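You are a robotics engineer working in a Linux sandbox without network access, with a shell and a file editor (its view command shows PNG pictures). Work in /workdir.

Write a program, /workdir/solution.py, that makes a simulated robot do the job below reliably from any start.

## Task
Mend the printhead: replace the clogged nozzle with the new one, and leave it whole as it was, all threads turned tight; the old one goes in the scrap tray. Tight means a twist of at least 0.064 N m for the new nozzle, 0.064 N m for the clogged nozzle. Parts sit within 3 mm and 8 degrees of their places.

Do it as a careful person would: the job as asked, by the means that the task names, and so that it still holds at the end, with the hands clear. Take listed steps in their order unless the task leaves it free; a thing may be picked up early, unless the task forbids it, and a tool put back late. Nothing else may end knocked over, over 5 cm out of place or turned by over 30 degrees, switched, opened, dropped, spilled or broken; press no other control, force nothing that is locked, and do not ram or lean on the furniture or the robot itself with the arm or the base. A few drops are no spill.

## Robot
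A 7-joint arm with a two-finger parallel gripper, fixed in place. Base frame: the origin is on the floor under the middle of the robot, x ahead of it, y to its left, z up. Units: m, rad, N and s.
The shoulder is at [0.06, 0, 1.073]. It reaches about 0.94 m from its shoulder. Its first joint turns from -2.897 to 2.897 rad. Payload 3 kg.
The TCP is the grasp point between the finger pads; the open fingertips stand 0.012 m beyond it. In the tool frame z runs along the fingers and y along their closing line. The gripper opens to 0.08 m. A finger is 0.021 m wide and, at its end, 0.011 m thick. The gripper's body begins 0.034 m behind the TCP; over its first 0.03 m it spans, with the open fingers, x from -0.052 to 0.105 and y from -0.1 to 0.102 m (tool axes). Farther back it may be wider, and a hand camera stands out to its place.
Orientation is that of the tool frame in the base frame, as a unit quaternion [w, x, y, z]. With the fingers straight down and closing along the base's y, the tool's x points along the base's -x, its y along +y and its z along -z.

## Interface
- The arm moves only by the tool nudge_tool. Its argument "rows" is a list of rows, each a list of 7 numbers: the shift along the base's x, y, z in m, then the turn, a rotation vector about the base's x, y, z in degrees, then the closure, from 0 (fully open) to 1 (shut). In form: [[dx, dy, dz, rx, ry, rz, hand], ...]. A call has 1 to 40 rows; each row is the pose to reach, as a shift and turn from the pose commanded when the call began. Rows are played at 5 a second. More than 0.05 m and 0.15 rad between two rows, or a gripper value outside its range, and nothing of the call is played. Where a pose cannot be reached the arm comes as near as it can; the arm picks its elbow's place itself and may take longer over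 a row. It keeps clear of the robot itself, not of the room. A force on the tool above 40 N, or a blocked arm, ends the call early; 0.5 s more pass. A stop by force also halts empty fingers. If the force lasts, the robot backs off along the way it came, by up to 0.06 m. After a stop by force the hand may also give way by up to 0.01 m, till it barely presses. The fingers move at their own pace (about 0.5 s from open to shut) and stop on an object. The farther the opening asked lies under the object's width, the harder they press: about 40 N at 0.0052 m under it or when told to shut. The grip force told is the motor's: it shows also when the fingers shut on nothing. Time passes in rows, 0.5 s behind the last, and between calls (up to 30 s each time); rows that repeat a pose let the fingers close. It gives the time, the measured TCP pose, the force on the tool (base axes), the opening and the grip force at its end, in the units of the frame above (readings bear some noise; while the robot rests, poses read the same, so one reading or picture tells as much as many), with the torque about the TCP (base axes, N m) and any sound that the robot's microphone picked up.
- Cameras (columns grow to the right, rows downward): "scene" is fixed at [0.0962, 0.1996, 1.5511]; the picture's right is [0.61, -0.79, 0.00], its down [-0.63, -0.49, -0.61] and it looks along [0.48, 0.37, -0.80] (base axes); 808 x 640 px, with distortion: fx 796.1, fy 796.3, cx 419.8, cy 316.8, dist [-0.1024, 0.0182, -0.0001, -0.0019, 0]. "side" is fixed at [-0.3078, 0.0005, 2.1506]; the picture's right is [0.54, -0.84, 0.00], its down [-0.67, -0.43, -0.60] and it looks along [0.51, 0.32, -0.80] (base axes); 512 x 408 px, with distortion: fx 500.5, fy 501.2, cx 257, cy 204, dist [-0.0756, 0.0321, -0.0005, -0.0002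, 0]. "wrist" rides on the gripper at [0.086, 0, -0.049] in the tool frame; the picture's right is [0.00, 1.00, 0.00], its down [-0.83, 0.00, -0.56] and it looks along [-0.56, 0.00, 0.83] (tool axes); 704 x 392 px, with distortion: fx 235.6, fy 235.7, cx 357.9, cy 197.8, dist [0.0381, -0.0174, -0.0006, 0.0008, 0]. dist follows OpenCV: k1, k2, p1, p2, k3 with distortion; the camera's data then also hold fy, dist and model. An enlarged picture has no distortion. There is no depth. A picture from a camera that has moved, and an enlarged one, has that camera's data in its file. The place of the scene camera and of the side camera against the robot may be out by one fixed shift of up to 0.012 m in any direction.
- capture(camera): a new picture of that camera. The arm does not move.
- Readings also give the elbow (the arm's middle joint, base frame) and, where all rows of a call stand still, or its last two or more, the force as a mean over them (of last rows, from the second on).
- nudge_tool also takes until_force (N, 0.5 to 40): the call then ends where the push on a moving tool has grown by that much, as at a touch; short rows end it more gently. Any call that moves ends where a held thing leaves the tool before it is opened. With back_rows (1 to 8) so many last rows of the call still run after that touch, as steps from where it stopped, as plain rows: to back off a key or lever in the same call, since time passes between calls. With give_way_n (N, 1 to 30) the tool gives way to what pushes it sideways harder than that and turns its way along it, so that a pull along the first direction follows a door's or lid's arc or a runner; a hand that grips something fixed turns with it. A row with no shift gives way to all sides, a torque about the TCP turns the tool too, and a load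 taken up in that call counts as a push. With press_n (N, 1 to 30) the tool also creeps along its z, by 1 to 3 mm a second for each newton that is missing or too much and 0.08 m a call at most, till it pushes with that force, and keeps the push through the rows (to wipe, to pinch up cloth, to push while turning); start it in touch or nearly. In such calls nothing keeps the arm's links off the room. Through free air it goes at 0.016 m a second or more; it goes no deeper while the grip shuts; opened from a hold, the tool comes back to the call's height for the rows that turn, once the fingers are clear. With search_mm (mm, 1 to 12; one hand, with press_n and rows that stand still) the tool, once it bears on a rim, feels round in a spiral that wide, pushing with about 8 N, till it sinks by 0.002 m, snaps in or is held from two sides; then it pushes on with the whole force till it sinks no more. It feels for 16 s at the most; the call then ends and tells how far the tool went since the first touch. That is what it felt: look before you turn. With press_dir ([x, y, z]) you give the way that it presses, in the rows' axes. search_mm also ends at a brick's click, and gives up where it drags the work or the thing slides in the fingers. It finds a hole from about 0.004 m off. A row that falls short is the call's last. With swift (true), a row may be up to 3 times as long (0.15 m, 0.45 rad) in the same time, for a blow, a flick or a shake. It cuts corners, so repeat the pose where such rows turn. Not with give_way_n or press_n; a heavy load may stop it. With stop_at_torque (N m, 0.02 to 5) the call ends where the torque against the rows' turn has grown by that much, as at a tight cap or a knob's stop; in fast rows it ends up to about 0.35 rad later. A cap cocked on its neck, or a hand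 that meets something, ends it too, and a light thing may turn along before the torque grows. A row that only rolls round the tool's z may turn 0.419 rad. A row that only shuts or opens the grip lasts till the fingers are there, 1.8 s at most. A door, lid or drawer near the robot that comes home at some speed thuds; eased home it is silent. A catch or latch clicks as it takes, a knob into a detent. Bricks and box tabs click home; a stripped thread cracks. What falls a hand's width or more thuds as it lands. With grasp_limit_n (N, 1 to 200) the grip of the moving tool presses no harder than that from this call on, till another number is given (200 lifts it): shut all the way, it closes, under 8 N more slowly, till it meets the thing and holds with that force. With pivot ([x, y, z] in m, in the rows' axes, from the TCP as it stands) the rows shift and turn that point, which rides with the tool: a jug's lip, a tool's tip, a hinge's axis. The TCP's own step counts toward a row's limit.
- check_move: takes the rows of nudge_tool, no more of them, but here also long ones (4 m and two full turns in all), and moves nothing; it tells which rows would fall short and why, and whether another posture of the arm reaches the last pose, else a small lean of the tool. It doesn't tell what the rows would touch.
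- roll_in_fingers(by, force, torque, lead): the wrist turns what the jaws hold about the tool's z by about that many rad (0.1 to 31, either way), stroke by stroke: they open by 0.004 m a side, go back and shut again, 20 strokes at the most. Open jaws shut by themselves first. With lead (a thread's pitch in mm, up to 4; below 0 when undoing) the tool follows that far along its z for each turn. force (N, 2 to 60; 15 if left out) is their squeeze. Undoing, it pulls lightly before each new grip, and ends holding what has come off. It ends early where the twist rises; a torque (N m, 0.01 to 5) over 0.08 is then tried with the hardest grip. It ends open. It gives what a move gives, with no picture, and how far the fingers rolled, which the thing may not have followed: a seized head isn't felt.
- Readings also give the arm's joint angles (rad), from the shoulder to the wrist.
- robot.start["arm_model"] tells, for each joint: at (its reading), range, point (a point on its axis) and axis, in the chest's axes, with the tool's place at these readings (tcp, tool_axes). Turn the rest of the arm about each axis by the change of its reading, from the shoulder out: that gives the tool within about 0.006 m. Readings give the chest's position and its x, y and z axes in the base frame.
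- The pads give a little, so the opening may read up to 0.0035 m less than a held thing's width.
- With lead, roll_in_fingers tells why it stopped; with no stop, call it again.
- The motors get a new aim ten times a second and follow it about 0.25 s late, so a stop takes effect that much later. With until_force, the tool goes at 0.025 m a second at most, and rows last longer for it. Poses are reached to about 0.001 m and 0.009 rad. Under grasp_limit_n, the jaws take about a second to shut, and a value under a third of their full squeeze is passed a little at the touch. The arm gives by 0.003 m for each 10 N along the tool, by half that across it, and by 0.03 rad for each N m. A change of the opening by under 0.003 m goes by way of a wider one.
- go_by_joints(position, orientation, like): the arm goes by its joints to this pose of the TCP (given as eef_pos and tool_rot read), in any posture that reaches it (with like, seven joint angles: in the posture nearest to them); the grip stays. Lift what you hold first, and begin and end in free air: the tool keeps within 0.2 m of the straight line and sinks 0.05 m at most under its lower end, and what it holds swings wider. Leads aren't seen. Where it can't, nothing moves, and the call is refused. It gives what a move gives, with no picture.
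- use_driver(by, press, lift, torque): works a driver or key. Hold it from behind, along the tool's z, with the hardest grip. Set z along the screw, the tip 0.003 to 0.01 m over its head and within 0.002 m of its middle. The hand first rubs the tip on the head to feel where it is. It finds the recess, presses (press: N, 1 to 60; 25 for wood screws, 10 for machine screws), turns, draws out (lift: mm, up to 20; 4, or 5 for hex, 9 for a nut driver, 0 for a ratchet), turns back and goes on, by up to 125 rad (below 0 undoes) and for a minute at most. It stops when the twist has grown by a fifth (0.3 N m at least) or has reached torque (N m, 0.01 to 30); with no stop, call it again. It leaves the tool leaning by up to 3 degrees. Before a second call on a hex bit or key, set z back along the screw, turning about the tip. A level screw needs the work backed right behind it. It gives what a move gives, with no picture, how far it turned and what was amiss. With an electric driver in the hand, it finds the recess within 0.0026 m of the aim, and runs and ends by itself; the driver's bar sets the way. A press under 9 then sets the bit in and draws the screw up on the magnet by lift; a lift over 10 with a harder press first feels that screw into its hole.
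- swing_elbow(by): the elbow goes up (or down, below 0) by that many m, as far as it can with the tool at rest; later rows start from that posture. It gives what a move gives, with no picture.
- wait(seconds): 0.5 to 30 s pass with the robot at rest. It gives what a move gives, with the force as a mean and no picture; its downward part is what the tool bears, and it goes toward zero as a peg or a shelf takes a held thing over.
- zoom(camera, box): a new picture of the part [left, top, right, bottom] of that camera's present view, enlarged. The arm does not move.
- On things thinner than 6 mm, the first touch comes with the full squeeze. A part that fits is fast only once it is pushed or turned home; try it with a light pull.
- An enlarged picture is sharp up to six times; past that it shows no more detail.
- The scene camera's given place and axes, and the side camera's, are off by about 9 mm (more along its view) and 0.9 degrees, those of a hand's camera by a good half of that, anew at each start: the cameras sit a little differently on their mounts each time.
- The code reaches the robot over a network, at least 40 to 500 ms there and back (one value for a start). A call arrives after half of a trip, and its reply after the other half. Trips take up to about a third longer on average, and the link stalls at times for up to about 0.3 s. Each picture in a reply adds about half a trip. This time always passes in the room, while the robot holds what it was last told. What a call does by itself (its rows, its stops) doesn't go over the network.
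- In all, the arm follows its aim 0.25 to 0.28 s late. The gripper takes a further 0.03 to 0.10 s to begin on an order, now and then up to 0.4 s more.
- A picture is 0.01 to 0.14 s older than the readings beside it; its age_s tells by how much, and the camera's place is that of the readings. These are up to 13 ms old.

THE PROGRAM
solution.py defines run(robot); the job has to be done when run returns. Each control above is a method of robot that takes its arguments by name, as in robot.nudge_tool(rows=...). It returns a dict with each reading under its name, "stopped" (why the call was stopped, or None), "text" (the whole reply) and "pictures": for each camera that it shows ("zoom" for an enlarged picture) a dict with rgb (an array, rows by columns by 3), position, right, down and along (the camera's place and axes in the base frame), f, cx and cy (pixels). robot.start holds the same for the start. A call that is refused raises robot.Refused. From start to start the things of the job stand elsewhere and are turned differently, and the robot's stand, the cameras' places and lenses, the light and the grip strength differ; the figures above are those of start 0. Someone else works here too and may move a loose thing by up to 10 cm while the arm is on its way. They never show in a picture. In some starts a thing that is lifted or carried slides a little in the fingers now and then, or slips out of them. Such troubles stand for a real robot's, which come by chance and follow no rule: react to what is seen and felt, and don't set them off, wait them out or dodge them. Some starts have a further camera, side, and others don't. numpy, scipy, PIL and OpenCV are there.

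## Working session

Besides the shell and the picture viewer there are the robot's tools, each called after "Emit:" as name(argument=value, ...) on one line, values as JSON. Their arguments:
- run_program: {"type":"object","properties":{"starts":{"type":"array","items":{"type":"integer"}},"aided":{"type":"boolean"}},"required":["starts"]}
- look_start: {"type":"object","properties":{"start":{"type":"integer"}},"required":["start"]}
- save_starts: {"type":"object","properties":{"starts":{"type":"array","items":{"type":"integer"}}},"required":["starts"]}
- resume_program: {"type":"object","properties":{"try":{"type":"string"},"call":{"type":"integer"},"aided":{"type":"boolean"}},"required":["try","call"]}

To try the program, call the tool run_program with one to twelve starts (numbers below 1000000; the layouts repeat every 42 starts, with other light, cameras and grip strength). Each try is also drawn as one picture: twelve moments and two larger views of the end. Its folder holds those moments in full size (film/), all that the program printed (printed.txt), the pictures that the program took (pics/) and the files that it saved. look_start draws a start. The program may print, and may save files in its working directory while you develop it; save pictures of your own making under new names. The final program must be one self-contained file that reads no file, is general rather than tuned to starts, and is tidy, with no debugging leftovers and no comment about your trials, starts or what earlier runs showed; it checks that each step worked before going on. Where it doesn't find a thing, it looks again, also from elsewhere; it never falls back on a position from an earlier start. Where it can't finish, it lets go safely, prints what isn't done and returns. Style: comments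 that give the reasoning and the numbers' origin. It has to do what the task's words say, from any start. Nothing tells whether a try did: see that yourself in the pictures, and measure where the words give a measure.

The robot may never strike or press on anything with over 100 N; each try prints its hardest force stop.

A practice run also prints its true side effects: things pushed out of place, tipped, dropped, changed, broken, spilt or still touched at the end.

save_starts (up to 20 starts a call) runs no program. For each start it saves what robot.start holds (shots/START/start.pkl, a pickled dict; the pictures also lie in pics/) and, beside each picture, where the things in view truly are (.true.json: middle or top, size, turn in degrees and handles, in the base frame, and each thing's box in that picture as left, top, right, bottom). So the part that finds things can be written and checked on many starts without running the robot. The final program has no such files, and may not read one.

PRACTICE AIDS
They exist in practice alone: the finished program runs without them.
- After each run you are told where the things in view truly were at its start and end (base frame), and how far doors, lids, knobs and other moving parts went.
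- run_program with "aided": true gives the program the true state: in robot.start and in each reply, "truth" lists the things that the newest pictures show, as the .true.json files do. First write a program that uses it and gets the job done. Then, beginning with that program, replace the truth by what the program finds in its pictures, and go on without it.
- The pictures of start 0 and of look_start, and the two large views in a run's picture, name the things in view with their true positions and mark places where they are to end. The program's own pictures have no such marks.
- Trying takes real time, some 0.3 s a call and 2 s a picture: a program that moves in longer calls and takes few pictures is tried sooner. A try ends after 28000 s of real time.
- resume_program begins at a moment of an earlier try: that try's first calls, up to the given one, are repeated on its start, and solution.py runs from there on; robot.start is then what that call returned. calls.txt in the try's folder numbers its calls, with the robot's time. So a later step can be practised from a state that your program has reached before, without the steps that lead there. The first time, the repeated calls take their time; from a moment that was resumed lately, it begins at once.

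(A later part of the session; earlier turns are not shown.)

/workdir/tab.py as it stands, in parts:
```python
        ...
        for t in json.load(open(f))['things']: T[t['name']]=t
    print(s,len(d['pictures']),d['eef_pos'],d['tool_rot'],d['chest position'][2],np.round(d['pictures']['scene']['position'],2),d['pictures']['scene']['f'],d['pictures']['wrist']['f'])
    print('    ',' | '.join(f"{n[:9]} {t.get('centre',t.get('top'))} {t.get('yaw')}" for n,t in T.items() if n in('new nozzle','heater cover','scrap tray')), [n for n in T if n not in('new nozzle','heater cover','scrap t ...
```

View /workdir/m0.png

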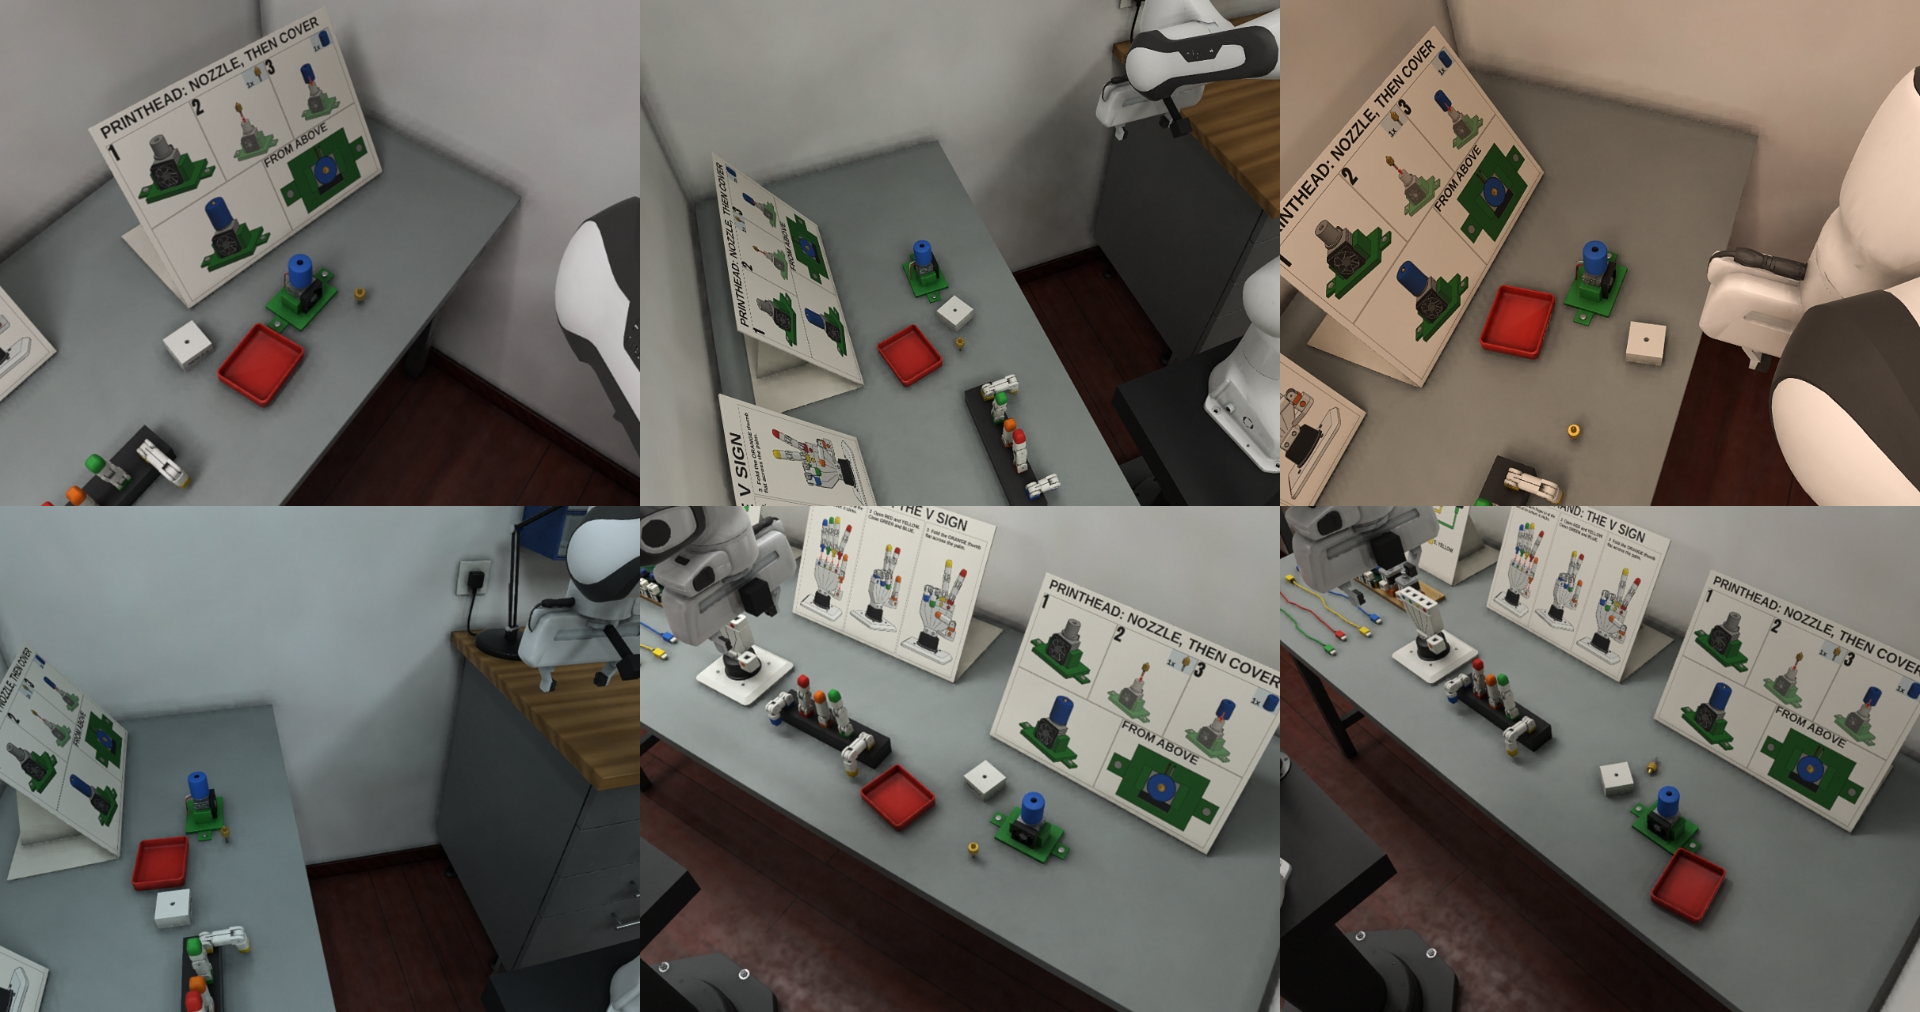

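View /workdir/m6.png

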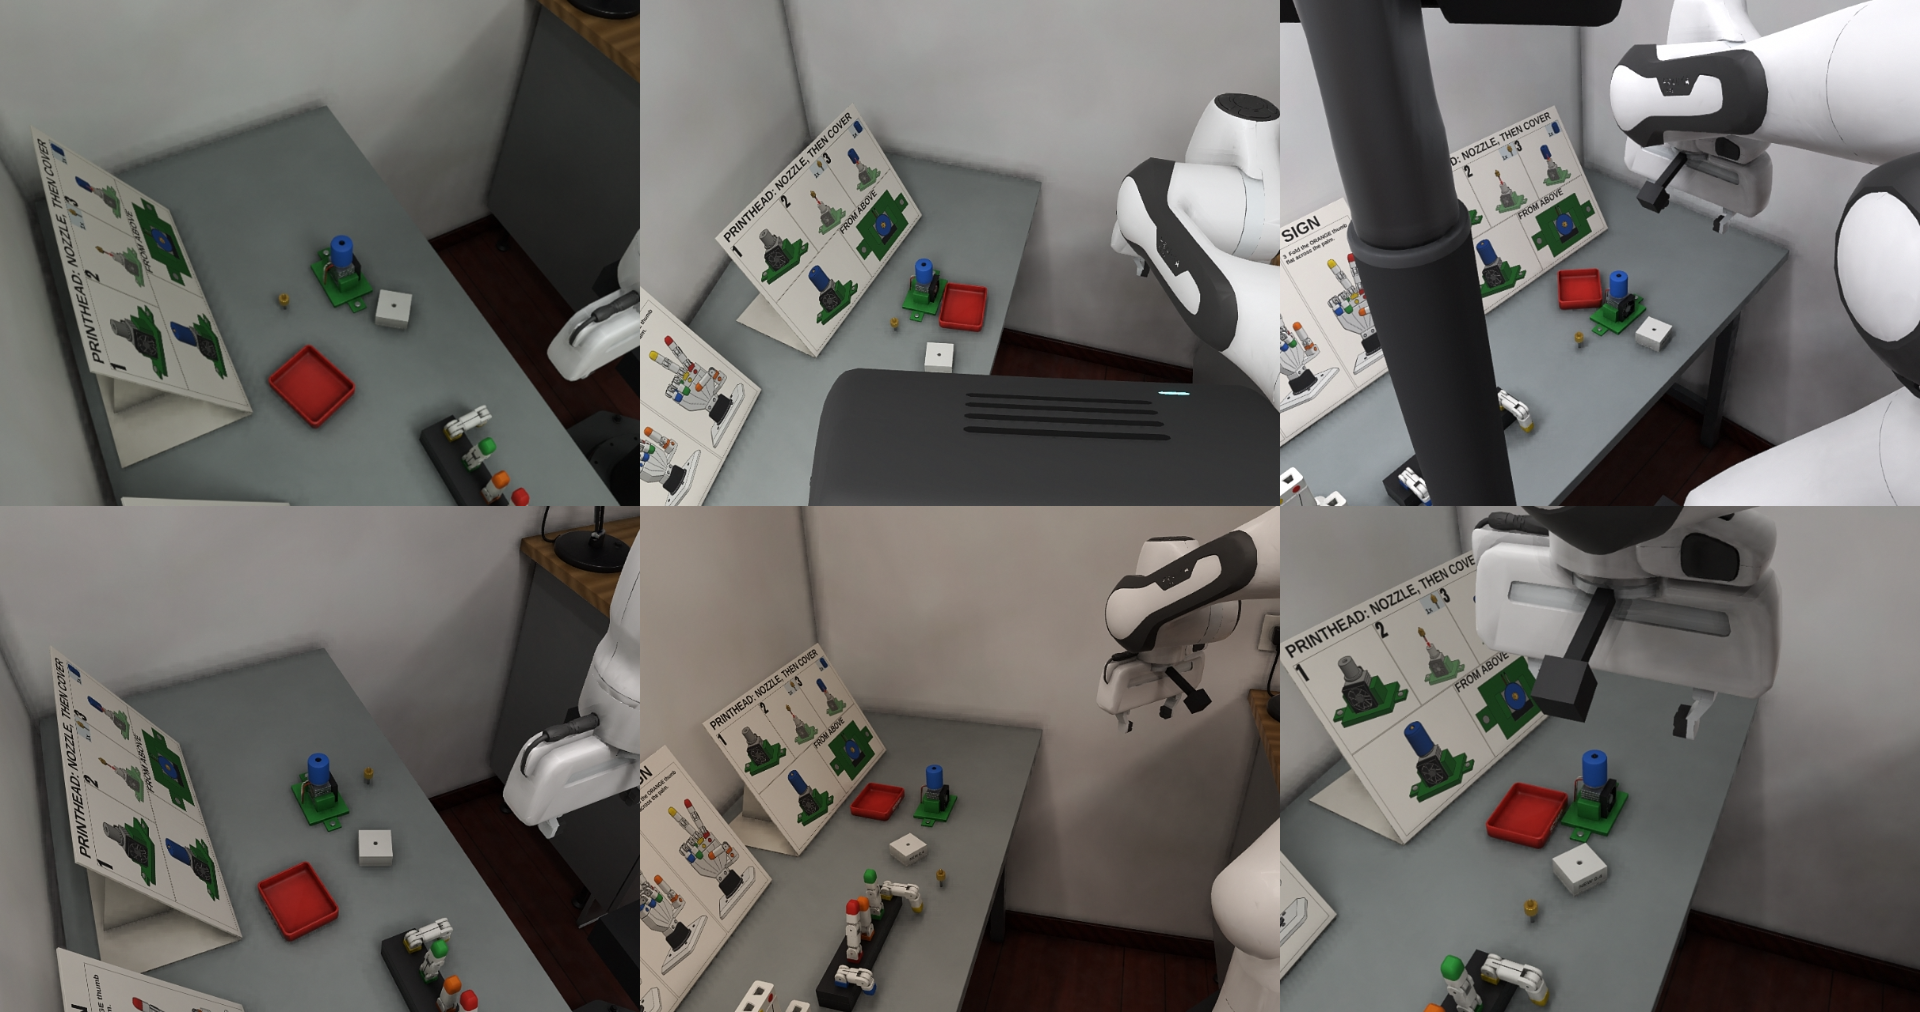

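View /workdir/m12.png

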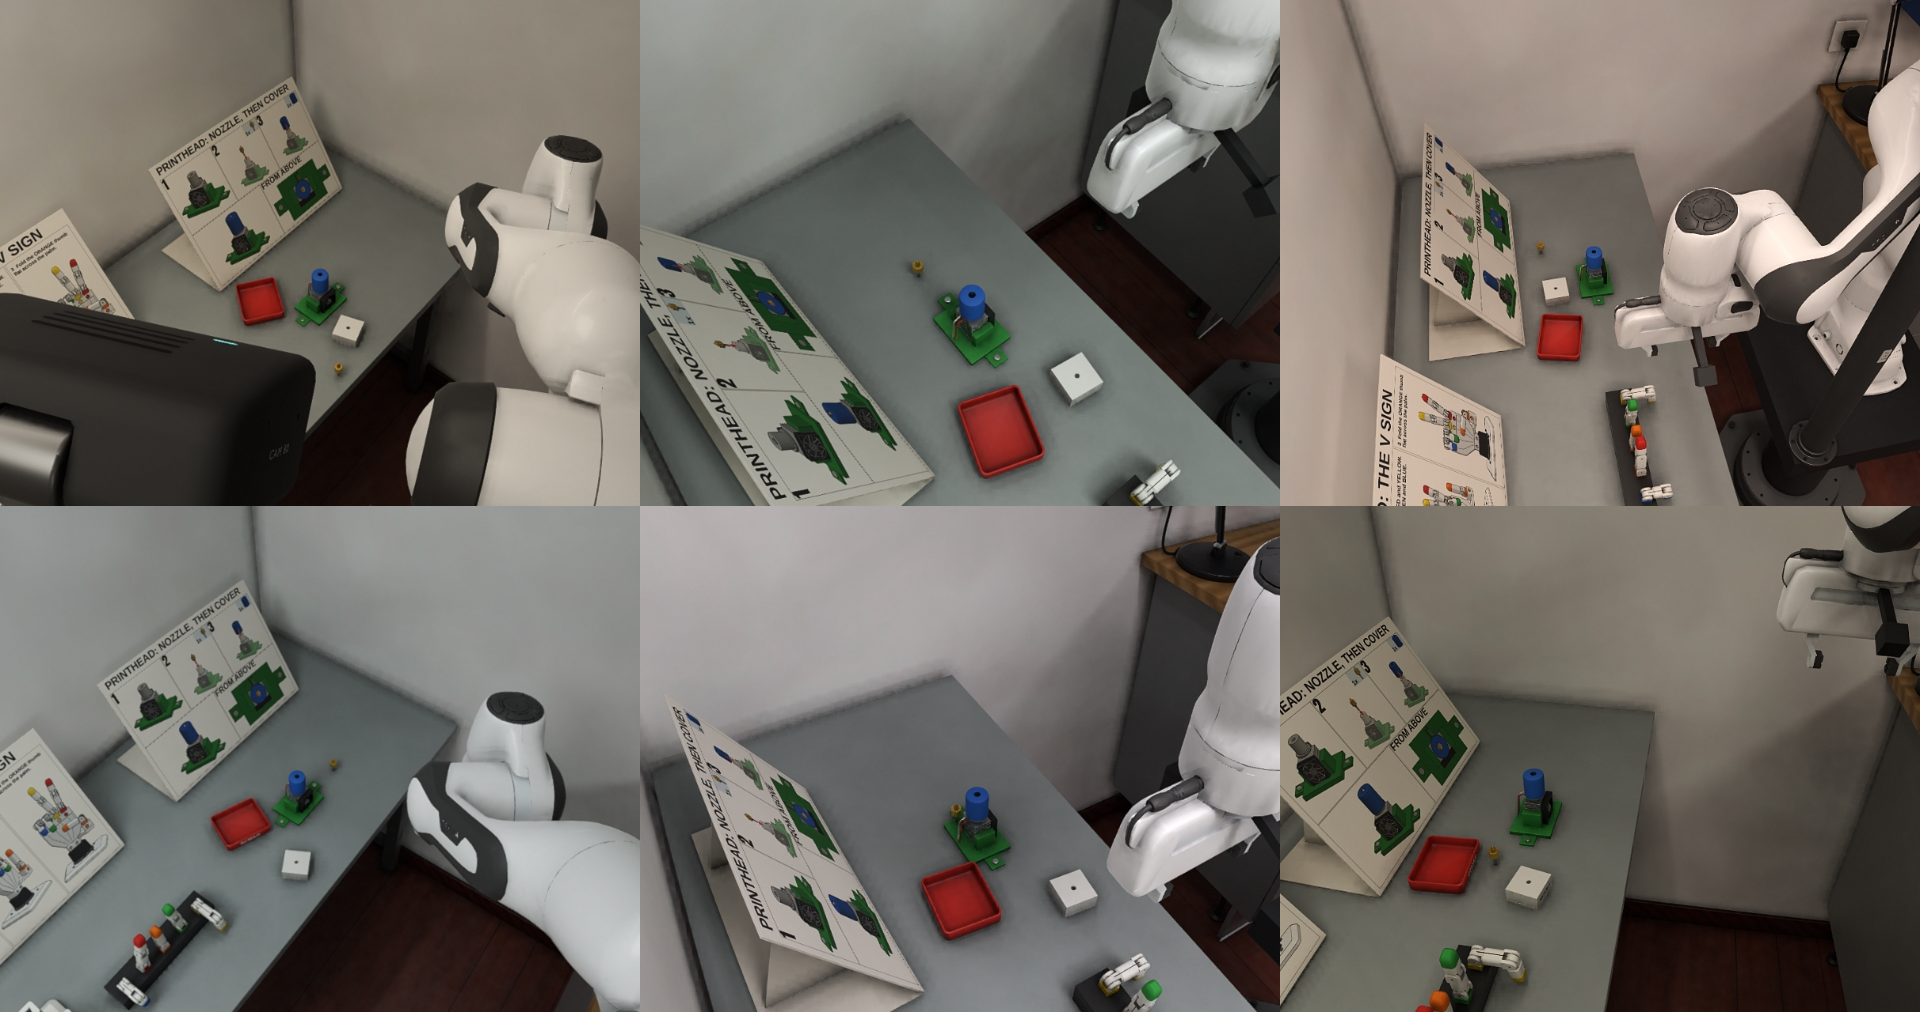

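```bash
cd /workdir; cat > crop.py <<'E'
import pickle,json,cv2,numpy as np
ims=[]
for s in range(30):
    d=pickle.load(open(f'shots/{s}/start.pkl','rb'))
    T={t['name']:t for t in json.load(open(f'shots/{s}/pics/000_scene.true.json'))['things']}
    b=T['new nozzle'].get('box')
    im=np.pad(d['pictures']['scene']['rgb'],((40,40),(40,40),(0,0)))
    if b is None: c=np.zeros((200,200,3),np.uint8)
    else:
        u,v=(b[0]+b[2])//2+40,(b[1]+b[3])//2+40
        c=cv2.resize(im[v-25:v+25,u-25:u+25],(200,200),interpolation=cv2.INTER_CUBIC)
    cv2.putText(c,str(s),(2,16),0,.6,(255,255,255),1)
    ims.append(c)
    if s in (5,16,13): print(T['new nozzle'],T['scrap tray'])
cv2.imwrite('c.png',np.vstack([np.hstack(ims[i:i+6]) for i in range(0,30,6)])[...,::-1])
E
python3 crop.py; grep -h -o '{"name": "nozzle block[^}]*}' shots/*/pics/*scene.true.json
```

```text
{'name': 'new nozzle', 'centre': [0.383, 0.646, 0.748], 'size': [0.016, 0.016, 0.041], 'yaw': -163.0, 'tilt': 90, 'foot_top_z': [0.737, 0.759], 'box': [463, 318, 478, 339]} {'name': 'scrap tray', 'top': [0.576, 0.489, 0.744], 'size': [0.094, 0.079], 'yaw': 99.0}
{'name': 'new nozzle', 'centre': [0.548, 0.614, 0.76], 'size': [0.016, 0.016, 0.041], 'yaw': -167.0, 'tilt': 0, 'foot_top_z': [0.74, 0.781], 'box': [343, 329, 358, 351]} {'name': 'scrap tray', 'centre': [0.288, 0.669, 0.751], 'size': [0.1, 0.085, 0.022], 'yaw': -18.0, 'tilt': 0, 'foot_top_z': [0.74, 0.762], 'box': [402, 487, 512, 606]}
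{'name': 'new nozzle', 'centre': [0.518, 0.521, 0.768], 'size': [0.016, 0.016, 0.041], 'yaw': 128.0, 'tilt': 0, 'foot_top_z': [0.748, 0.789], 'box': [393, 377, 406, 400]} {'name': 'scrap tray', 'top': [0.384, 0.586, 0.744], 'size': [0.094, 0.079], 'yaw': -6.0}
{"name": "nozzle block", "centre": [0.407, 0.463, 0.753], "size": [0.05, 0.05, 0.026], "yaw": 19.0, "tilt": 0, "foot_top_z": [0.74, 0.766], "box": [419, 398, 460, 441]}
{"name": "nozzle block", "centre": [0.281, 0.546, 0.753], "size": [0.05, 0.05, 0.026], "yaw": -8.0, "tilt": 0, "foot_top_z": [0.74, 0.766], "box": [516, 445, 585, 515]}
{"name": "nozzle block", "centre": [0.65, 0.149, 0.753], "size": [0.05, 0.05, 0.026], "yaw": -16.0, "tilt": 0, "foot_top_z": [0.74, 0.766], "box": [356, 435, 392, 474]}
{"name": "nozzle block", "centre": [0.557, 0.456, 0.753], "size": [0.05, 0.05, 0.026], "yaw": 10.0, "tilt": 0, "foot_top_z": [0.74, 0.766], "box": [436, 406, 487, 463]}
{"name": "nozzle block", "centre": [0.382, 0.513, 0.753], "size": [0.05, 0.05, 0.026], "yaw": -25.0, "tilt": 0, "foot_top_z": [0.74, 0.766], "box": [313, 318, 367, 372]}
{"name": "nozzle block", "centre": [0.418, 0.414, 0.753], "size": [0.05, 0.05, 0.026], "yaw": 7.0, "tilt": 0, "foot_top_z": [0.74, 0.766], "box": [448, 400, 495, 446]}
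```

View /workdir/c.png

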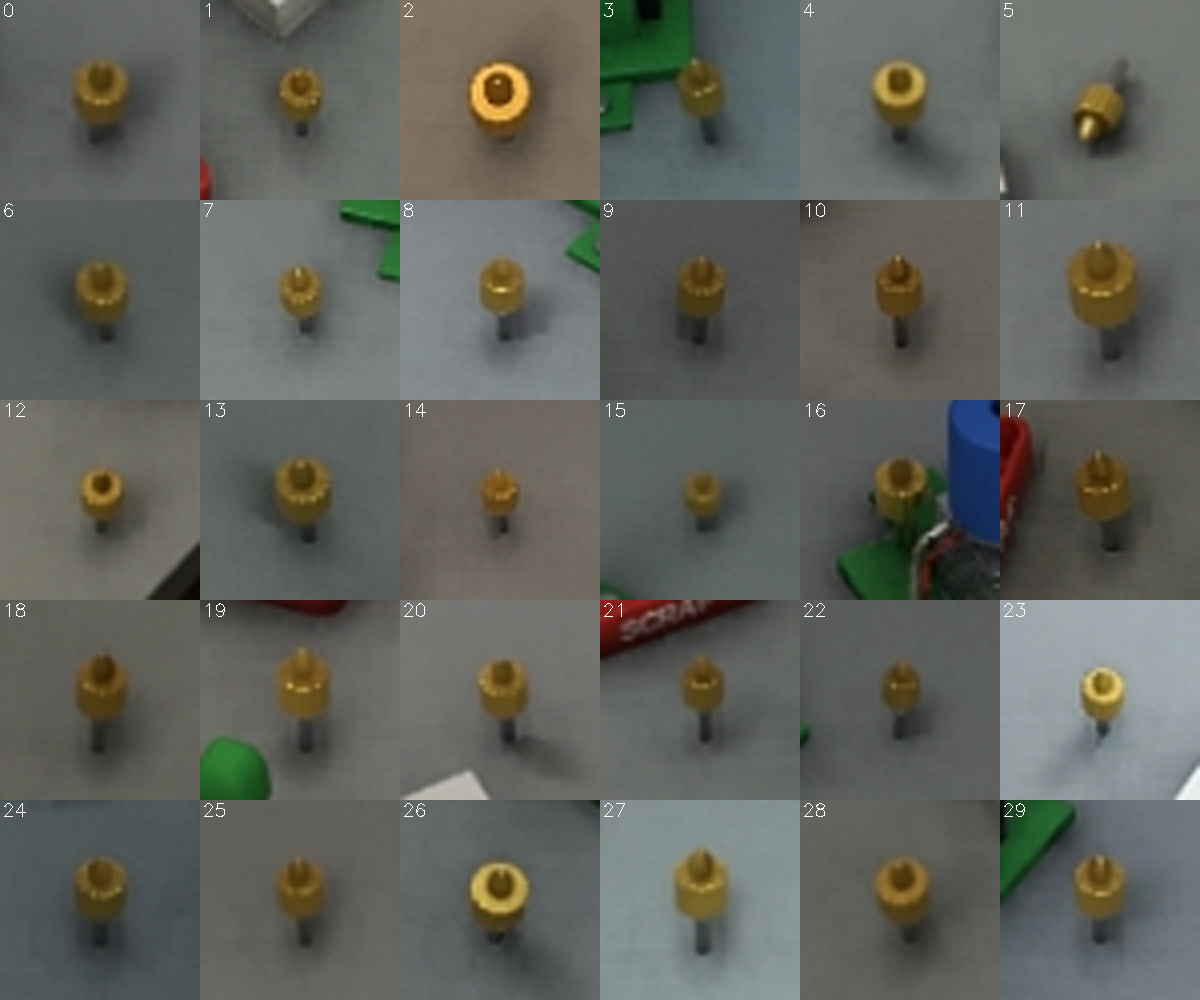

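```bash
cd /workdir; mkdir -p dev; cat > dev/base.py <<'E'
import numpy as np, cv2, pickle
from scipy.spatial.transform import Rotation as Rot
def Rq(q): return Rot.from_quat([q[1],q[2],q[3],q[0]])
def down(yaw):
    # camera side (tool x) points along yaw
    c,s=np.cos(yaw),np.sin(yaw)
    return Rot.from_matrix(np.array([[c,s,0],[s,-c,0],[0,0,-1]]).T)
class A:
    def __init__(s,robot):
        s.r=robot; s.last=robot.start; s.hand=0.0
    def up(s,o,tag=''):
        s.last=o
        print('##',tag,o['text'].replace('\n',' | '),'PICS',list(o.get('pictures',{})))
        return o
    @property
    def p(s): return np.array(s.last['eef_pos'])
    @property
    def R(s): return Rq(s.last['tool_rot'])
    def go(s,p=None,R=None,hand=None,step=0.04,astep=0.12,hold=0,tag='',**k):
        p=s.p if p is None else np.array(p); R=s.R if R is None else R
        if hand is not None: s.hand=hand
        d=p-s.p; w=(R*s.R.inv()).as_rotvec()
        n=int(max(1,np.ceil(np.linalg.norm(d)/step),np.ceil(np.linalg.norm(w)/astep)))
        n=min(n,40-hold)
        rows=[[*(d*i/n),*np.degrees(w*i/n),s.hand] for i in list(range(1,n+1))+[n]*hold]
        return s.up(s.r.nudge_tool(rows=[[float(x) for x in r] for r in rows],**k),tag+f' go {np.round(p,4)}')
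    def proj(s,pic,P):
        d=np.array(P)-pic['position']
        x=np.array([d@pic['right'],d@pic['down'],d@pic['along']])
        K=np.array([[pic['f'],0,pic['cx']],[0,pic.get('fy',pic['f']),pic['cy']],[0,0,1]])
        return cv2.projectPoints(x[None],np.zeros(3),np.zeros(3),K,np.array(pic.get('dist',np.zeros(5))))[0].ravel(),x[2]
    def zoom(s,cam,P,half):
        pic=s.r.capture(camera=cam)['pictures'][cam]
        (u,v),z=s.proj(pic,P); h=half*pic['f']/z
        o=s.r.zoom(camera=cam,box=[int(u-h),int(v-h),int(u+h),int(v+h)])
        z=o['pictures']['zoom']
        print('zoom',cam,o['text'],{k:(v.shape if k=='rgb' else v) for k,v in z.items()})
        return z
E
cat dev/base.py > solution.py; cat >> solution.py <<'E'
def run(robot):
    a=A(robot)
    T={t['name']:t for t in robot.start['truth']}
    c=np.array(T['heater cover']['centre']); n=np.array(T['new nozzle']['centre'])
    robot.zoom(camera='scene',box=[110,10,490,390])
    a.zoom('scene',c-[0,0,.03],0.07)
    a.go([c[0],c[1],0.95],down(-np.pi/2))
    a.zoom('wrist',c-[0,0,.02],0.06)
    a.go([c[0],c[1],0.87],down(-np.pi/2))
    a.zoom('wrist',c,0.035)
    a.go([c[0],c[1],0.825],down(-np.pi/2),step=0.01)
    a.go(hand=1,hold=3,grasp_limit_n=20)
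    for i in range(6):
        a.go(a.p+[0,0,0.003],hold=2)
    a.go(a.p+[0,0,0.06],step=0.01)
    a.zoom('scene',c+[0,0,.02],0.08)
    a.zoom('wrist',c,0.05)
    a.zoom('wrist',a.p,0.035)
E
```

```text
(no output)
```

Emit:
run_program(starts=[0], aided=true)

```text
start 0: the program crashed; ended at 28 s after 24 calls; force stops 0; side effects: wh sock is still touched; picture: runs/003_start0/film.png
truly, at the start (base frame, m): new nozzle middle [0.529, 0.484, 0.76], turned -152.0 degrees; heater cover middle [0.48, 0.556, 0.818], turned 0.0 degrees; clogged nozzle middle [0.48, 0.556, 0.821], turned 0.0 degrees; scrap tray top [0.357, 0.529, 0.744], turned -175.0 degrees; desk lamp middle [0.68, -0.24, 1.128], turned -70.0 degrees
truly, at the end (base frame, m): new nozzle middle [0.529, 0.484, 0.76], turned -152.0 degrees; heater cover middle [0.48, 0.555, 0.897], turned 0.0 degrees; clogged nozzle middle [0.48, 0.556, 0.821], turned 0.0 degrees; scrap tray top [0.357, 0.529, 0.744], turned -175.0 degrees; scrap tray middle [0.357, 0.529, 0.751], turned -175.0 degrees; leaflet middle [0.585, 0.74, 0.873], turned -9.0 degrees; nozzle block middle [0.314, 0.629, 0.753], turned -12.0 degrees; long finger link middle [0.167, 0.524, 0.795], turned to 85.0 degrees (shut 0.0, open 95.0); printed long finger middle [0.167, 0.547, 0.78], turned 0.0 degrees; long finger tip middle [0.169, 0.499, 0.777], turned to 85.0 degrees (shut 0.0, open 95.0); ring finger tip middle [0.114, 0.548, 0.852], turned to 0.0 degrees (shut 0.0, open 95.0); ring finger link middle [0.119, 0.548, 0.814], turned to 0.0 degrees (shut 0.0, open 95.0); printed ring finger middle [0.121, 0.548, 0.78], turned 0.0 degrees; thumb tip middle [0.075, 0.548, 0.82], turned to 0.0 degrees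 (shut 0.0, open 95.0); printed thumb middle [0.075, 0.548, 0.78], turned 0.0 degrees; finger holder middle [0.075, 0.556, 0.758], turned 0.0 degrees
truly, parts that move: long finger link turns from 0 (shut) to 95 (open) degrees: 85 at the start, 85 to 85 on the way, 85 at the end; long finger tip turns from 0 (shut) to 95 (open) degrees: 85 at the start, 85 to 85 on the way, 85 at the end; ring finger tip turns from 0 (shut) to 95 (open) degrees: 0 at the start, 0 to 0 on the way, 0 at the end; ring finger link turns from 0 (shut) to 95 (open) degrees: 0 at the start, 0 to 0 on the way, 0 at the end; thumb tip turns from 0 (shut) to 95 (open) degrees: 0 at the start, 0 to 0 on the way, 0 at the end
llow a turn about the tool's z of: [3.142, -3.491] | chest position: [-0.0, 0.0, 1.073] | chest axes: [[1.0, 0.0, 0.0], [0.0, 1.0, 0.0], [0.0, 0.0, 1.0]] PICS []
##  go [0.48   0.5556 0.8436] clock: 22.8 | eef_pos: [0.48, 0.5553, 0.8437] | tool_rot: [0.002, 0.708, -0.707, 0.0] | contact_force: [1.2, -0.8, 0.2] | mean force: [0.13, -0.36, -0.23] | moment: [-0.01, 0.0, 0.01] | opening: 0.032 | grip_force: 19.6 | joint angles: [0.682, 0.756, 0.288, 1.585, -0.264, 0.845, -0.499] | elbow: [0.2576, 0.1925, 1.2504] | joints allow a turn about the tool's z of: [3.142, -3.491] | chest position: [-0.0, 0.0, 1.073] | chest axes: [[1.0, 0.0, 0.0], [0.0, 1.0, 0.0], [0.0, 0.0, 1.0]] PICS []
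##  go [0.48   0.5553 0.9037] clock: 24.9 | eef_pos: [0.4803, 0.5548, 0.9033] | tool_rot: [0.002, 0.708, -0.707, 0.0] | contact_force: [0.6, -0.4, -1.0] | moment: [0.0, -0.01, -0.01] | opening: 0.032 | grip_force: 19.7 | joint angles: [0.665, 0.661, 0.312, 1.583, -0.236, 0.941, -0.515] | elbow: [0.2432, 0.1787, 1.2743] | joints allow a turn about the tool's z of: [3.142, -3.491] | chest position: [-0.0, 0.0, 1.073] | chest axes: [[1.0, 0.0, 0.0], [0.0, 1.0, 0.0], [0.0, 0.0, 1.0]] PICS []
zoom scene 4.41 times; it has an f, cx and cy of its own {'position': array([0.0962, 0.1996, 1.5511]), 'right': array([ 0.61  , -0.7924,  0.    ]), 'down': array([-0.6306, -0.4854, -0.6056]), 'along': array([ 0.4799,  0.3694, -0.7958]), 'f': 3512.5, 'cx': 597.6, 'cy': 255.4, 'age_s': 0.089, 'rgb': (641, 808, 3)}
zoom wrist 2.67 times; it has an f, cx and cy of its own {'position': array([0.4798, 0.4692, 0.9534]), 'right': array([-1.0e+00, -4.0e-04,  3.5e-03]), 'down': array([0.0016, 0.8281, 0.5605]), 'along': array([-0.003 ,  0.5605, -0.8281]), 'f': 628.3, 'cx': 355.7, 'cy': 211.6, 'age_s': 0.093, 'rgb': (390, 704, 3)}
Traceback (most recent call last):
  File "solution.py", line 56, in run
    a.zoom('wrist',a.p,0.035)
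    ~~~~~~^^^^^^^^^^^^^^^^^^^
  File "solution.py", line 35, in zoom
    o=s.r.zoom(camera=cam,box=[int(u-h),int(v-h),int(u+h),int(v+h)])
Refused: 403 is not a number from 0 to 392
```

```bash
cd /workdir; ls runs/003_start0 runs/003_start0/pics; cat runs/003_start0/calls.txt | cut -c1-150; sed -e 's/| joint angles.*PICS/PICS/' runs/003_start0/printed.txt | cut -c1-330 | head -30
```

```text
runs/003_start0:
calls.txt
film
film.png
pics
printed.txt
solution.py

runs/003_start0/pics:
000_scene.json
000_scene.png
000_side.json
000_side.png
000_wrist.json
000_wrist.png
001_zoom.json
001_zoom.png
002_scene.json
002_scene.png
003_zoom.json
003_zoom.png
005_wrist.json
005_wrist.png
006_zoom.json
006_zoom.png
009_wrist.json
009_wrist.png
010_zoom.json
010_zoom.png
022_scene.json
022_scene.png
023_zoom.json
023_zoom.png
024_wrist.json
024_wrist.png
025_zoom.json
025_zoom.png
026_wrist.json
026_wrist.png
1 0.2 s zoom
2 0.8 s capture
3 1.4 s zoom
4 5.2 s nudge_tool
5 5.5 s capture
6 6.0 s zoom
7 7.6 s nudge_tool
8 7.9 s capture
9 8.4 s zoom
10 10.4 s nudge_tool
11 14.0 s nudge_tool
12 15.6 s nudge_tool
13 17.1 s nudge_tool
14 18.5 s nudge_tool
15 19.9 s nudge_tool
16 21.4 s nudge_tool
17 22.8 s nudge_tool
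18 24.9 s nudge_tool
19 25.2 s capture
20 25.7 s zoom
21 26.3 s capture
22 26.7 s zoom
23 27.2 s capture
zoom scene 5.33 times; it has an f, cx and cy of its own {'position': array([0.0962, 0.1996, 1.5511]), 'right': array([ 0.61  , -0.7924,  0.    ]), 'down': array([-0.6306, -0.4854, -0.6056]), 'along': array([ 0.4799,  0.3694, -0.7958]), 'f': 4243.4, 'cx': 629.8, 'cy': 105.6, 'age_s': 0.091, 'rgb': (641, 808, 3)}
##  go [0.48  0.556 0.95 ] clock: 5.2 | eef_pos: [0.4781, 0.5562, 0.9502] | tool_rot: [0.002, 0.709, -0.705, 0.002] | contact_force: [-1.0, -0.4, 0.0] | moment: [-0.04, -0.02, -0.01] | opening: 0.0802 | grip_force: 0.0 PICS []
zoom wrist 2.98 times; it has an f, cx and cy of its own {'position': array([0.4787, 0.4697, 0.9997]), 'right': array([-1.e+00, -9.e-04,  2.e-04]), 'down': array([-7.000e-04,  8.266e-01,  5.627e-01]), 'along': array([-7.000e-04,  5.627e-01, -8.266e-01]), 'f': 702.4, 'cx': 359.2, 'cy': 333.2, 'age_s': 0.081, 'rgb': (390, 704, 3)}
##  go [0.48  0.556 0.87 ] clock: 7.6 | eef_pos: [0.4816, 0.5563, 0.8695] | tool_rot: [0.003, -0.705, 0.709, 0.003] | contact_force: [-0.4, -0.1, 0.0] | moment: [0.01, -0.03, 0.0] | opening: 0.0802 | grip_force: 0.0 PICS []
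zoom wrist 3.13 times; it has an f, cx and cy of its own {'position': array([0.4804, 0.4696, 0.9183]), 'right': array([-1.    ,  0.0076, -0.    ]), 'down': array([0.0062, 0.8203, 0.5719]), 'along': array([ 0.0044,  0.5718, -0.8204]), 'f': 738.6, 'cx': 347.1, 'cy': 121.3, 'age_s': 0.092, 'rgb': (390, 704, 3)}
##  go [0.48  0.556 0.825] clock: 10.4 | eef_pos: [0.4802, 0.5561, 0.8245] | tool_rot: [0.002, 0.708, -0.707, 0.0] | contact_force: [0.2, -0.4, 0.1] | moment: [-0.03, -0.03, 0.02] | opening: 0.0802 | grip_force: 0.0 PICS []
##  go [0.4802 0.5561 0.8245] clock: 14.0 | eef_pos: [0.4801, 0.5559, 0.8246] | tool_rot: [0.002, 0.708, -0.707, 0.001] | contact_force: [0.1, 0.8, -0.6] | mean force: [-0.11, -0.08, -0.1] | moment: [-0.01, -0.02, 0.03] | opening: 0.032 | grip_force: 20.0 PICS []
##  go [0.4801 0.5559 0.8276] clock: 15.6 | eef_pos: [0.4803, 0.556, 0.8277] | tool_rot: [-0.002, -0.707, 0.707, 0.0] | contact_force: [0.2, 0.0, -0.3] | mean force: [0.97, 1.31, -3.44] | moment: [-0.02, 0.04, -0.01] | opening: 0.032 | grip_force: 20.0 PICS []
##  go [0.4803 0.556  0.8307] clock: 17.1 | eef_pos: [0.4804, 0.5558, 0.8312] | tool_rot: [0.002, 0.708, -0.707, 0.0] | contact_force: [0.6, 0.3, -0.6] | mean force: [0.0, -0.28, -0.27] | moment: [0.02, 0.01, -0.02] | opening: 0.032 | grip_force: 20.2 PICS []
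##  go [0.4804 0.5558 0.8342] clock: 18.5 | eef_pos: [0.4803, 0.556, 0.834] | tool_rot: [0.002, 0.708, -0.707, 0.0] | contact_force: [-0.1, 0.6, 0.4] | mean force: [-0.16, 0.05, 0.11] | moment: [-0.02, -0.02, 0.02] | opening: 0.032 | grip_force: 19.9 PICS []
##  go [0.4803 0.556  0.837 ] clock: 19.9 | eef_pos: [0.4799, 0.5554, 0.8377] | tool_rot: [0.002, 0.708, -0.707, 0.0] | contact_force: [0.9, -0.1, 0.3] | mean force: [-0.07, -0.23, -0.19] | moment: [-0.04, -0.03, 0.04] | opening: 0.032 | grip_force: 19.9 PICS []
##  go [0.4799 0.5554 0.8407] clock: 21.4 | eef_pos: [0.48, 0.5556, 0.8406] | tool_rot: [0.002, 0.708, -0.707, 0.0] | contact_force: [1.0, -0.3, -0.9] | mean force: [-0.42, 0.36, -0.12] | moment: [0.01, -0.03, -0.03] | opening: 0.032 | grip_force: 19.8 PICS []
##  go [0.48   0.5556 0.8436] clock: 22.8 | eef_pos: [0.48, 0.5553, 0.8437] | tool_rot: [0.002, 0.708, -0.707, 0.0] | contact_force: [1.2, -0.8, 0.2] | mean force: [0.13, -0.36, -0.23] | moment: [-0.01, 0.0, 0.01] | opening: 0.032 | grip_force: 19.6 PICS []
##  go [0.48   0.5553 0.9037] clock: 24.9 | eef_pos: [0.4803, 0.5548, 0.9033] | tool_rot: [0.002, 0.708, -0.707, 0.0] | contact_force: [0.6, -0.4, -1.0] | moment: [0.0, -0.01, -0.01] | opening: 0.032 | grip_force: 19.7 PICS []
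zoom scene 4.41 times; it has an f, cx and cy of its own {'position': array([0.0962, 0.1996, 1.5511]), 'right': array([ 0.61  , -0.7924,  0.    ]), 'down': array([-0.6306, -0.4854, -0.6056]), 'along': array([ 0.4799,  0.3694, -0.7958]), 'f': 3512.5, 'cx': 597.6, 'cy': 255.4, 'age_s': 0.089, 'rgb': (641, 808, 3)}
zoom wrist 2.67 times; it has an f, cx and cy of its own {'position': array([0.4798, 0.4692, 0.9534]), 'right': array([-1.0e+00, -4.0e-04,  3.5e-03]), 'down': array([0.0016, 0.8281, 0.5605]), 'along': array([-0.003 ,  0.5605, -0.8281]), 'f': 628.3, 'cx': 355.7, 'cy': 211.6, 'age_s': 0.093, 'rgb': (390, 704, 3)}
Traceback (most recent call last):
  File "solution.py", line 56, in run
    a.zoom('wrist',a.p,0.035)
    ~~~~~~^^^^^^^^^^^^^^^^^^^
  File "solution.py", line 35, in zoom
    o=s.r.zoom(camera=cam,box=[int(u-h),int(v-h),int(u+h),int(v+h)])
```

```bash
cd /workdir; cat > dev/mont.py <<'E'
import sys,cv2,numpy as np
# mont.py out cols width files...
out,cols,w=sys.argv[1],int(sys.argv[2]),int(sys.argv[3]); fs=sys.argv[4:]
ims=[]
for f in fs:
    im=cv2.imread(f); im=cv2.resize(im,(w,int(im.shape[0]*w/im.shape[1])),interpolation=cv2.INTER_AREA)
    cv2.putText(im,'/'.join(f.split('/')[-3:]).replace('/pics','').replace('.png',''),(3,13),0,.45,(0,255,255),1); ims.append(im)
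rows=[]
for i in range(0,len(ims),cols):
    r=ims[i:i+cols]; h=max(x.shape[0] for x in r)
    r=np.hstack([np.pad(x,((0,h-x.shape[0]),(0,0),(0,0))) for x in r]); rows.append(np.pad(r,((0,0),(0,cols*w-r.shape[1]),(0,0))))
cv2.imwrite(out,np.vstack(rows))
E
P=runs/003_start0/pics; python3 dev/mont.py c.png 3 660 $P/001_zoom.png $P/003_zoom.png $P/023_zoom.png $P/005_wrist.png $P/006_zoom.png $P/009_wrist.png $P/010_zoom.png $P/024_wrist.png $P/025_zoom.png
```

```text
(no output)
```

View /workdir/c.png

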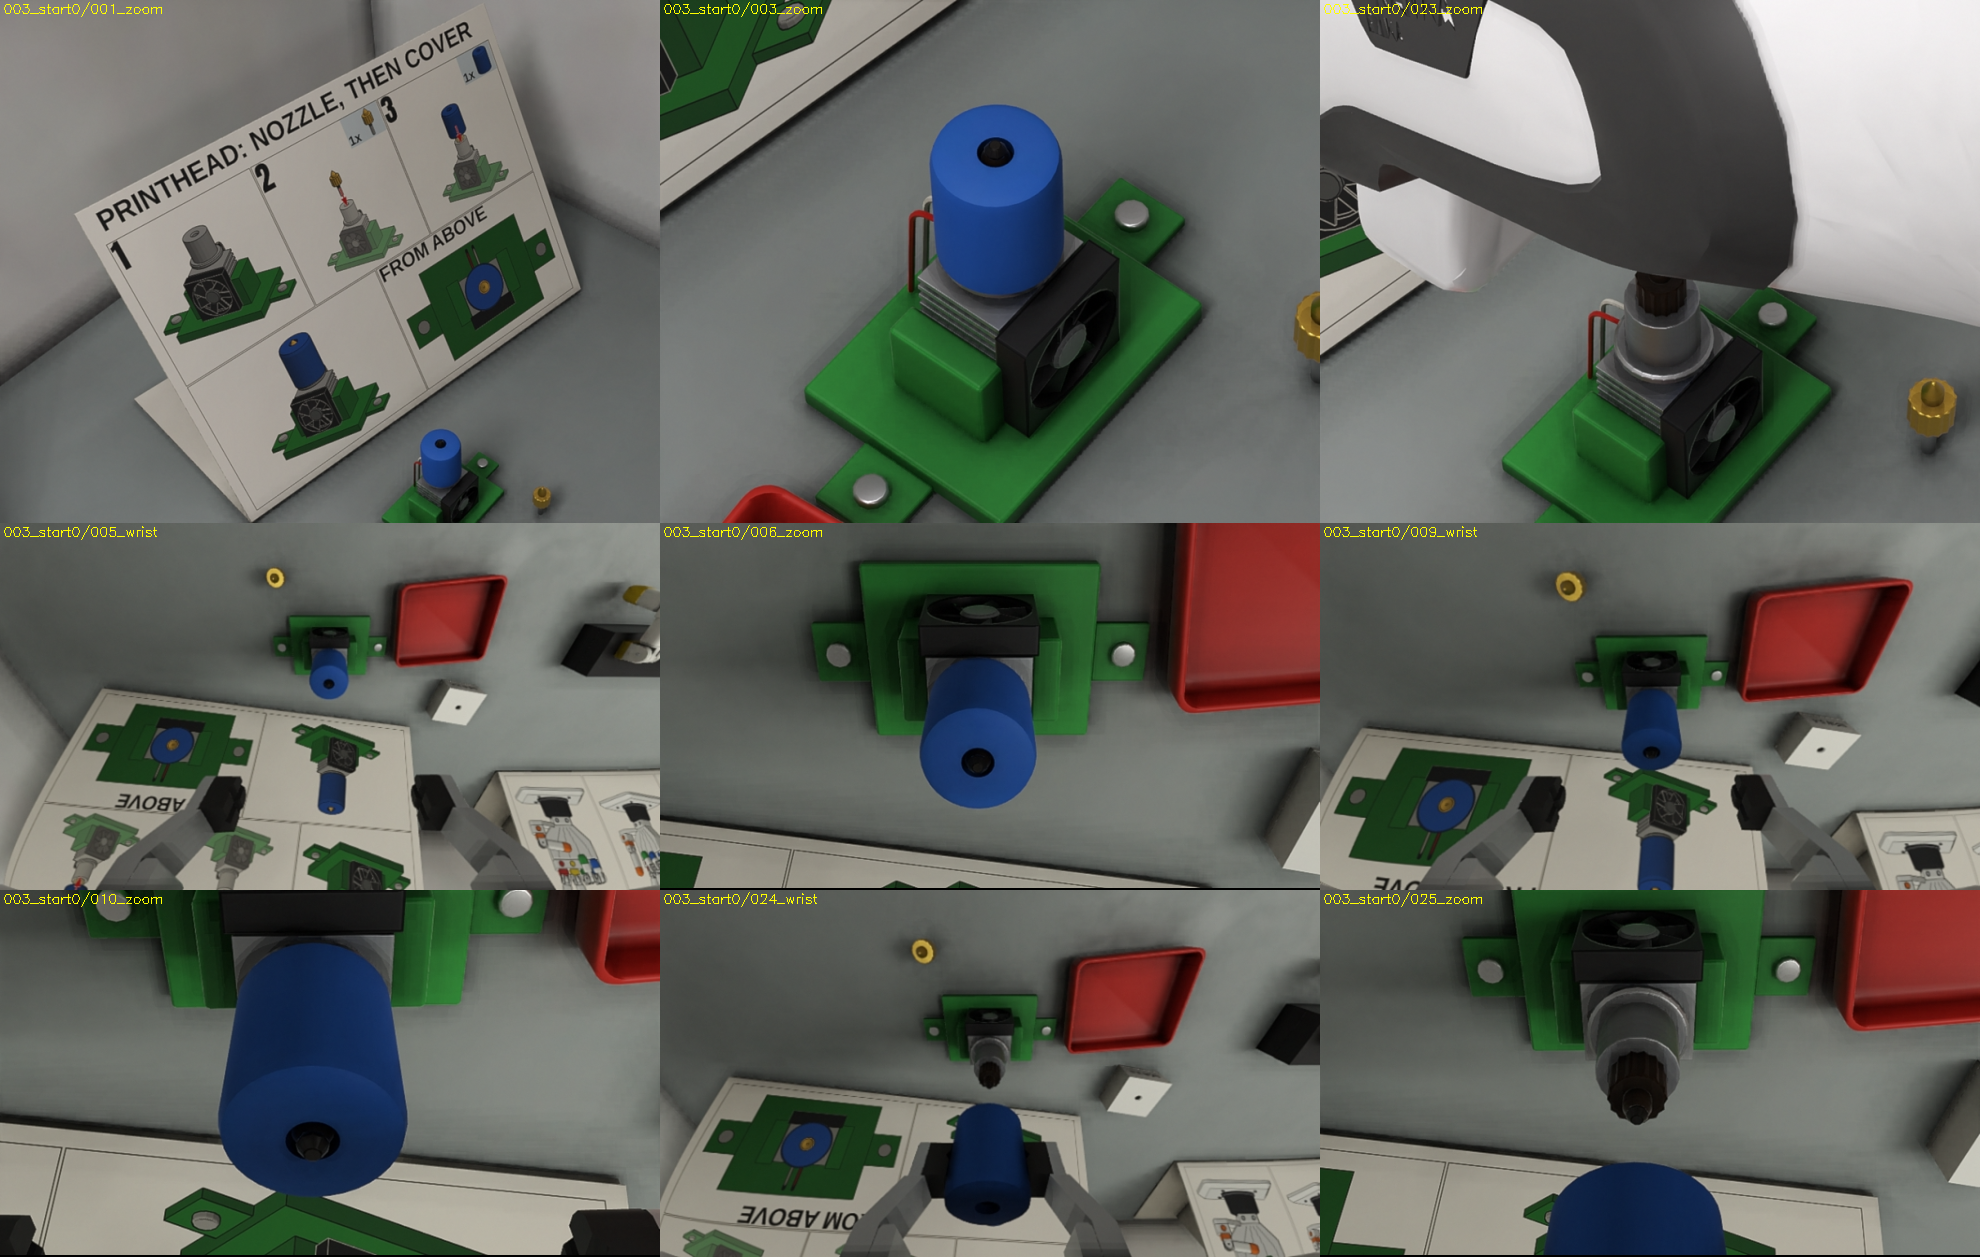

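```bash
cd /workdir; python3 - <<'E'
s=open('dev/base.py').read()
s=s.replace("""print('##',tag,o['text'].replace('\\n',' | '),'PICS',list(o.get('pictures',{})))""",
"""print('##',tag,' | '.join(l for l in o['text'].split('\\n') if not l.startswith(('joint','elbow','chest'))),'STOP',o['stopped'])""")
s=s.replace("box=[int(u-h),int(v-h),int(u+h),int(v+h)])","box=[int(max(0,u-h)),int(max(0,v-h)),int(min(pic['rgb'].shape[1],u+h)),int(min(pic['rgb'].shape[0],v+h))])")
s=s.replace("        print('zoom',cam,o['text'],{k:(v.shape if k=='rgb' else v) for k,v in z.items()})\n","        s.truth=o.get('truth')\n")
open('dev/base.py','w').write(s)
E
cat dev/base.py > solution.py; cat >> solution.py <<'E'
def run(robot):
    a=A(robot)
    T={t['name']:t for t in robot.start['truth']}
    c=np.array(T['heater cover']['centre']); n=np.array(T['new nozzle']['centre']); t=np.array(T['scrap tray']['top'])
    R=down(-np.pi/2)
    def show():
        print([ (x['name'],x['centre'],x['yaw'],x['tilt']) for x in a.truth if x['name'] in('heater cover','new nozzle','clogged nozzle')])
    a.go([c[0],c[1],0.90],R)
    a.go([c[0],c[1],0.825],R,step=0.015)
    a.go(hand=1,hold=3,grasp_limit_n=20)
    a.go([c[0],c[1],0.89],step=0.01)
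    a.zoom('wrist',a.p,0.035)
    k=np.array([0.43,0.46])
    a.go([*k,0.89],R)
    a.go([*k,0.775],R,step=0.02)
    a.go([*k,0.76],R,step=0.002,until_force=3)
    a.go(hand=0.3,hold=2)
    a.go([*k,0.89],R,step=0.02)
    a.go([c[0],c[1],0.87],R)
    a.zoom('wrist',c,0.025); show()
    a.go([c[0],c[1],0.829],R,step=0.01,hand=0.6)
    a.zoom('wrist',c,0.025)
    o=a.up(robot.roll_in_fingers(by=-25,force=25,lead=-1.0),'roll'); print(list(o))
    a.zoom('wrist',c,0.03); show()
    o=a.up(robot.roll_in_fingers(by=-25,force=25,lead=-1.0),'roll')
    a.zoom('wrist',c,0.03); show()
E
```

```text
(no output)
```

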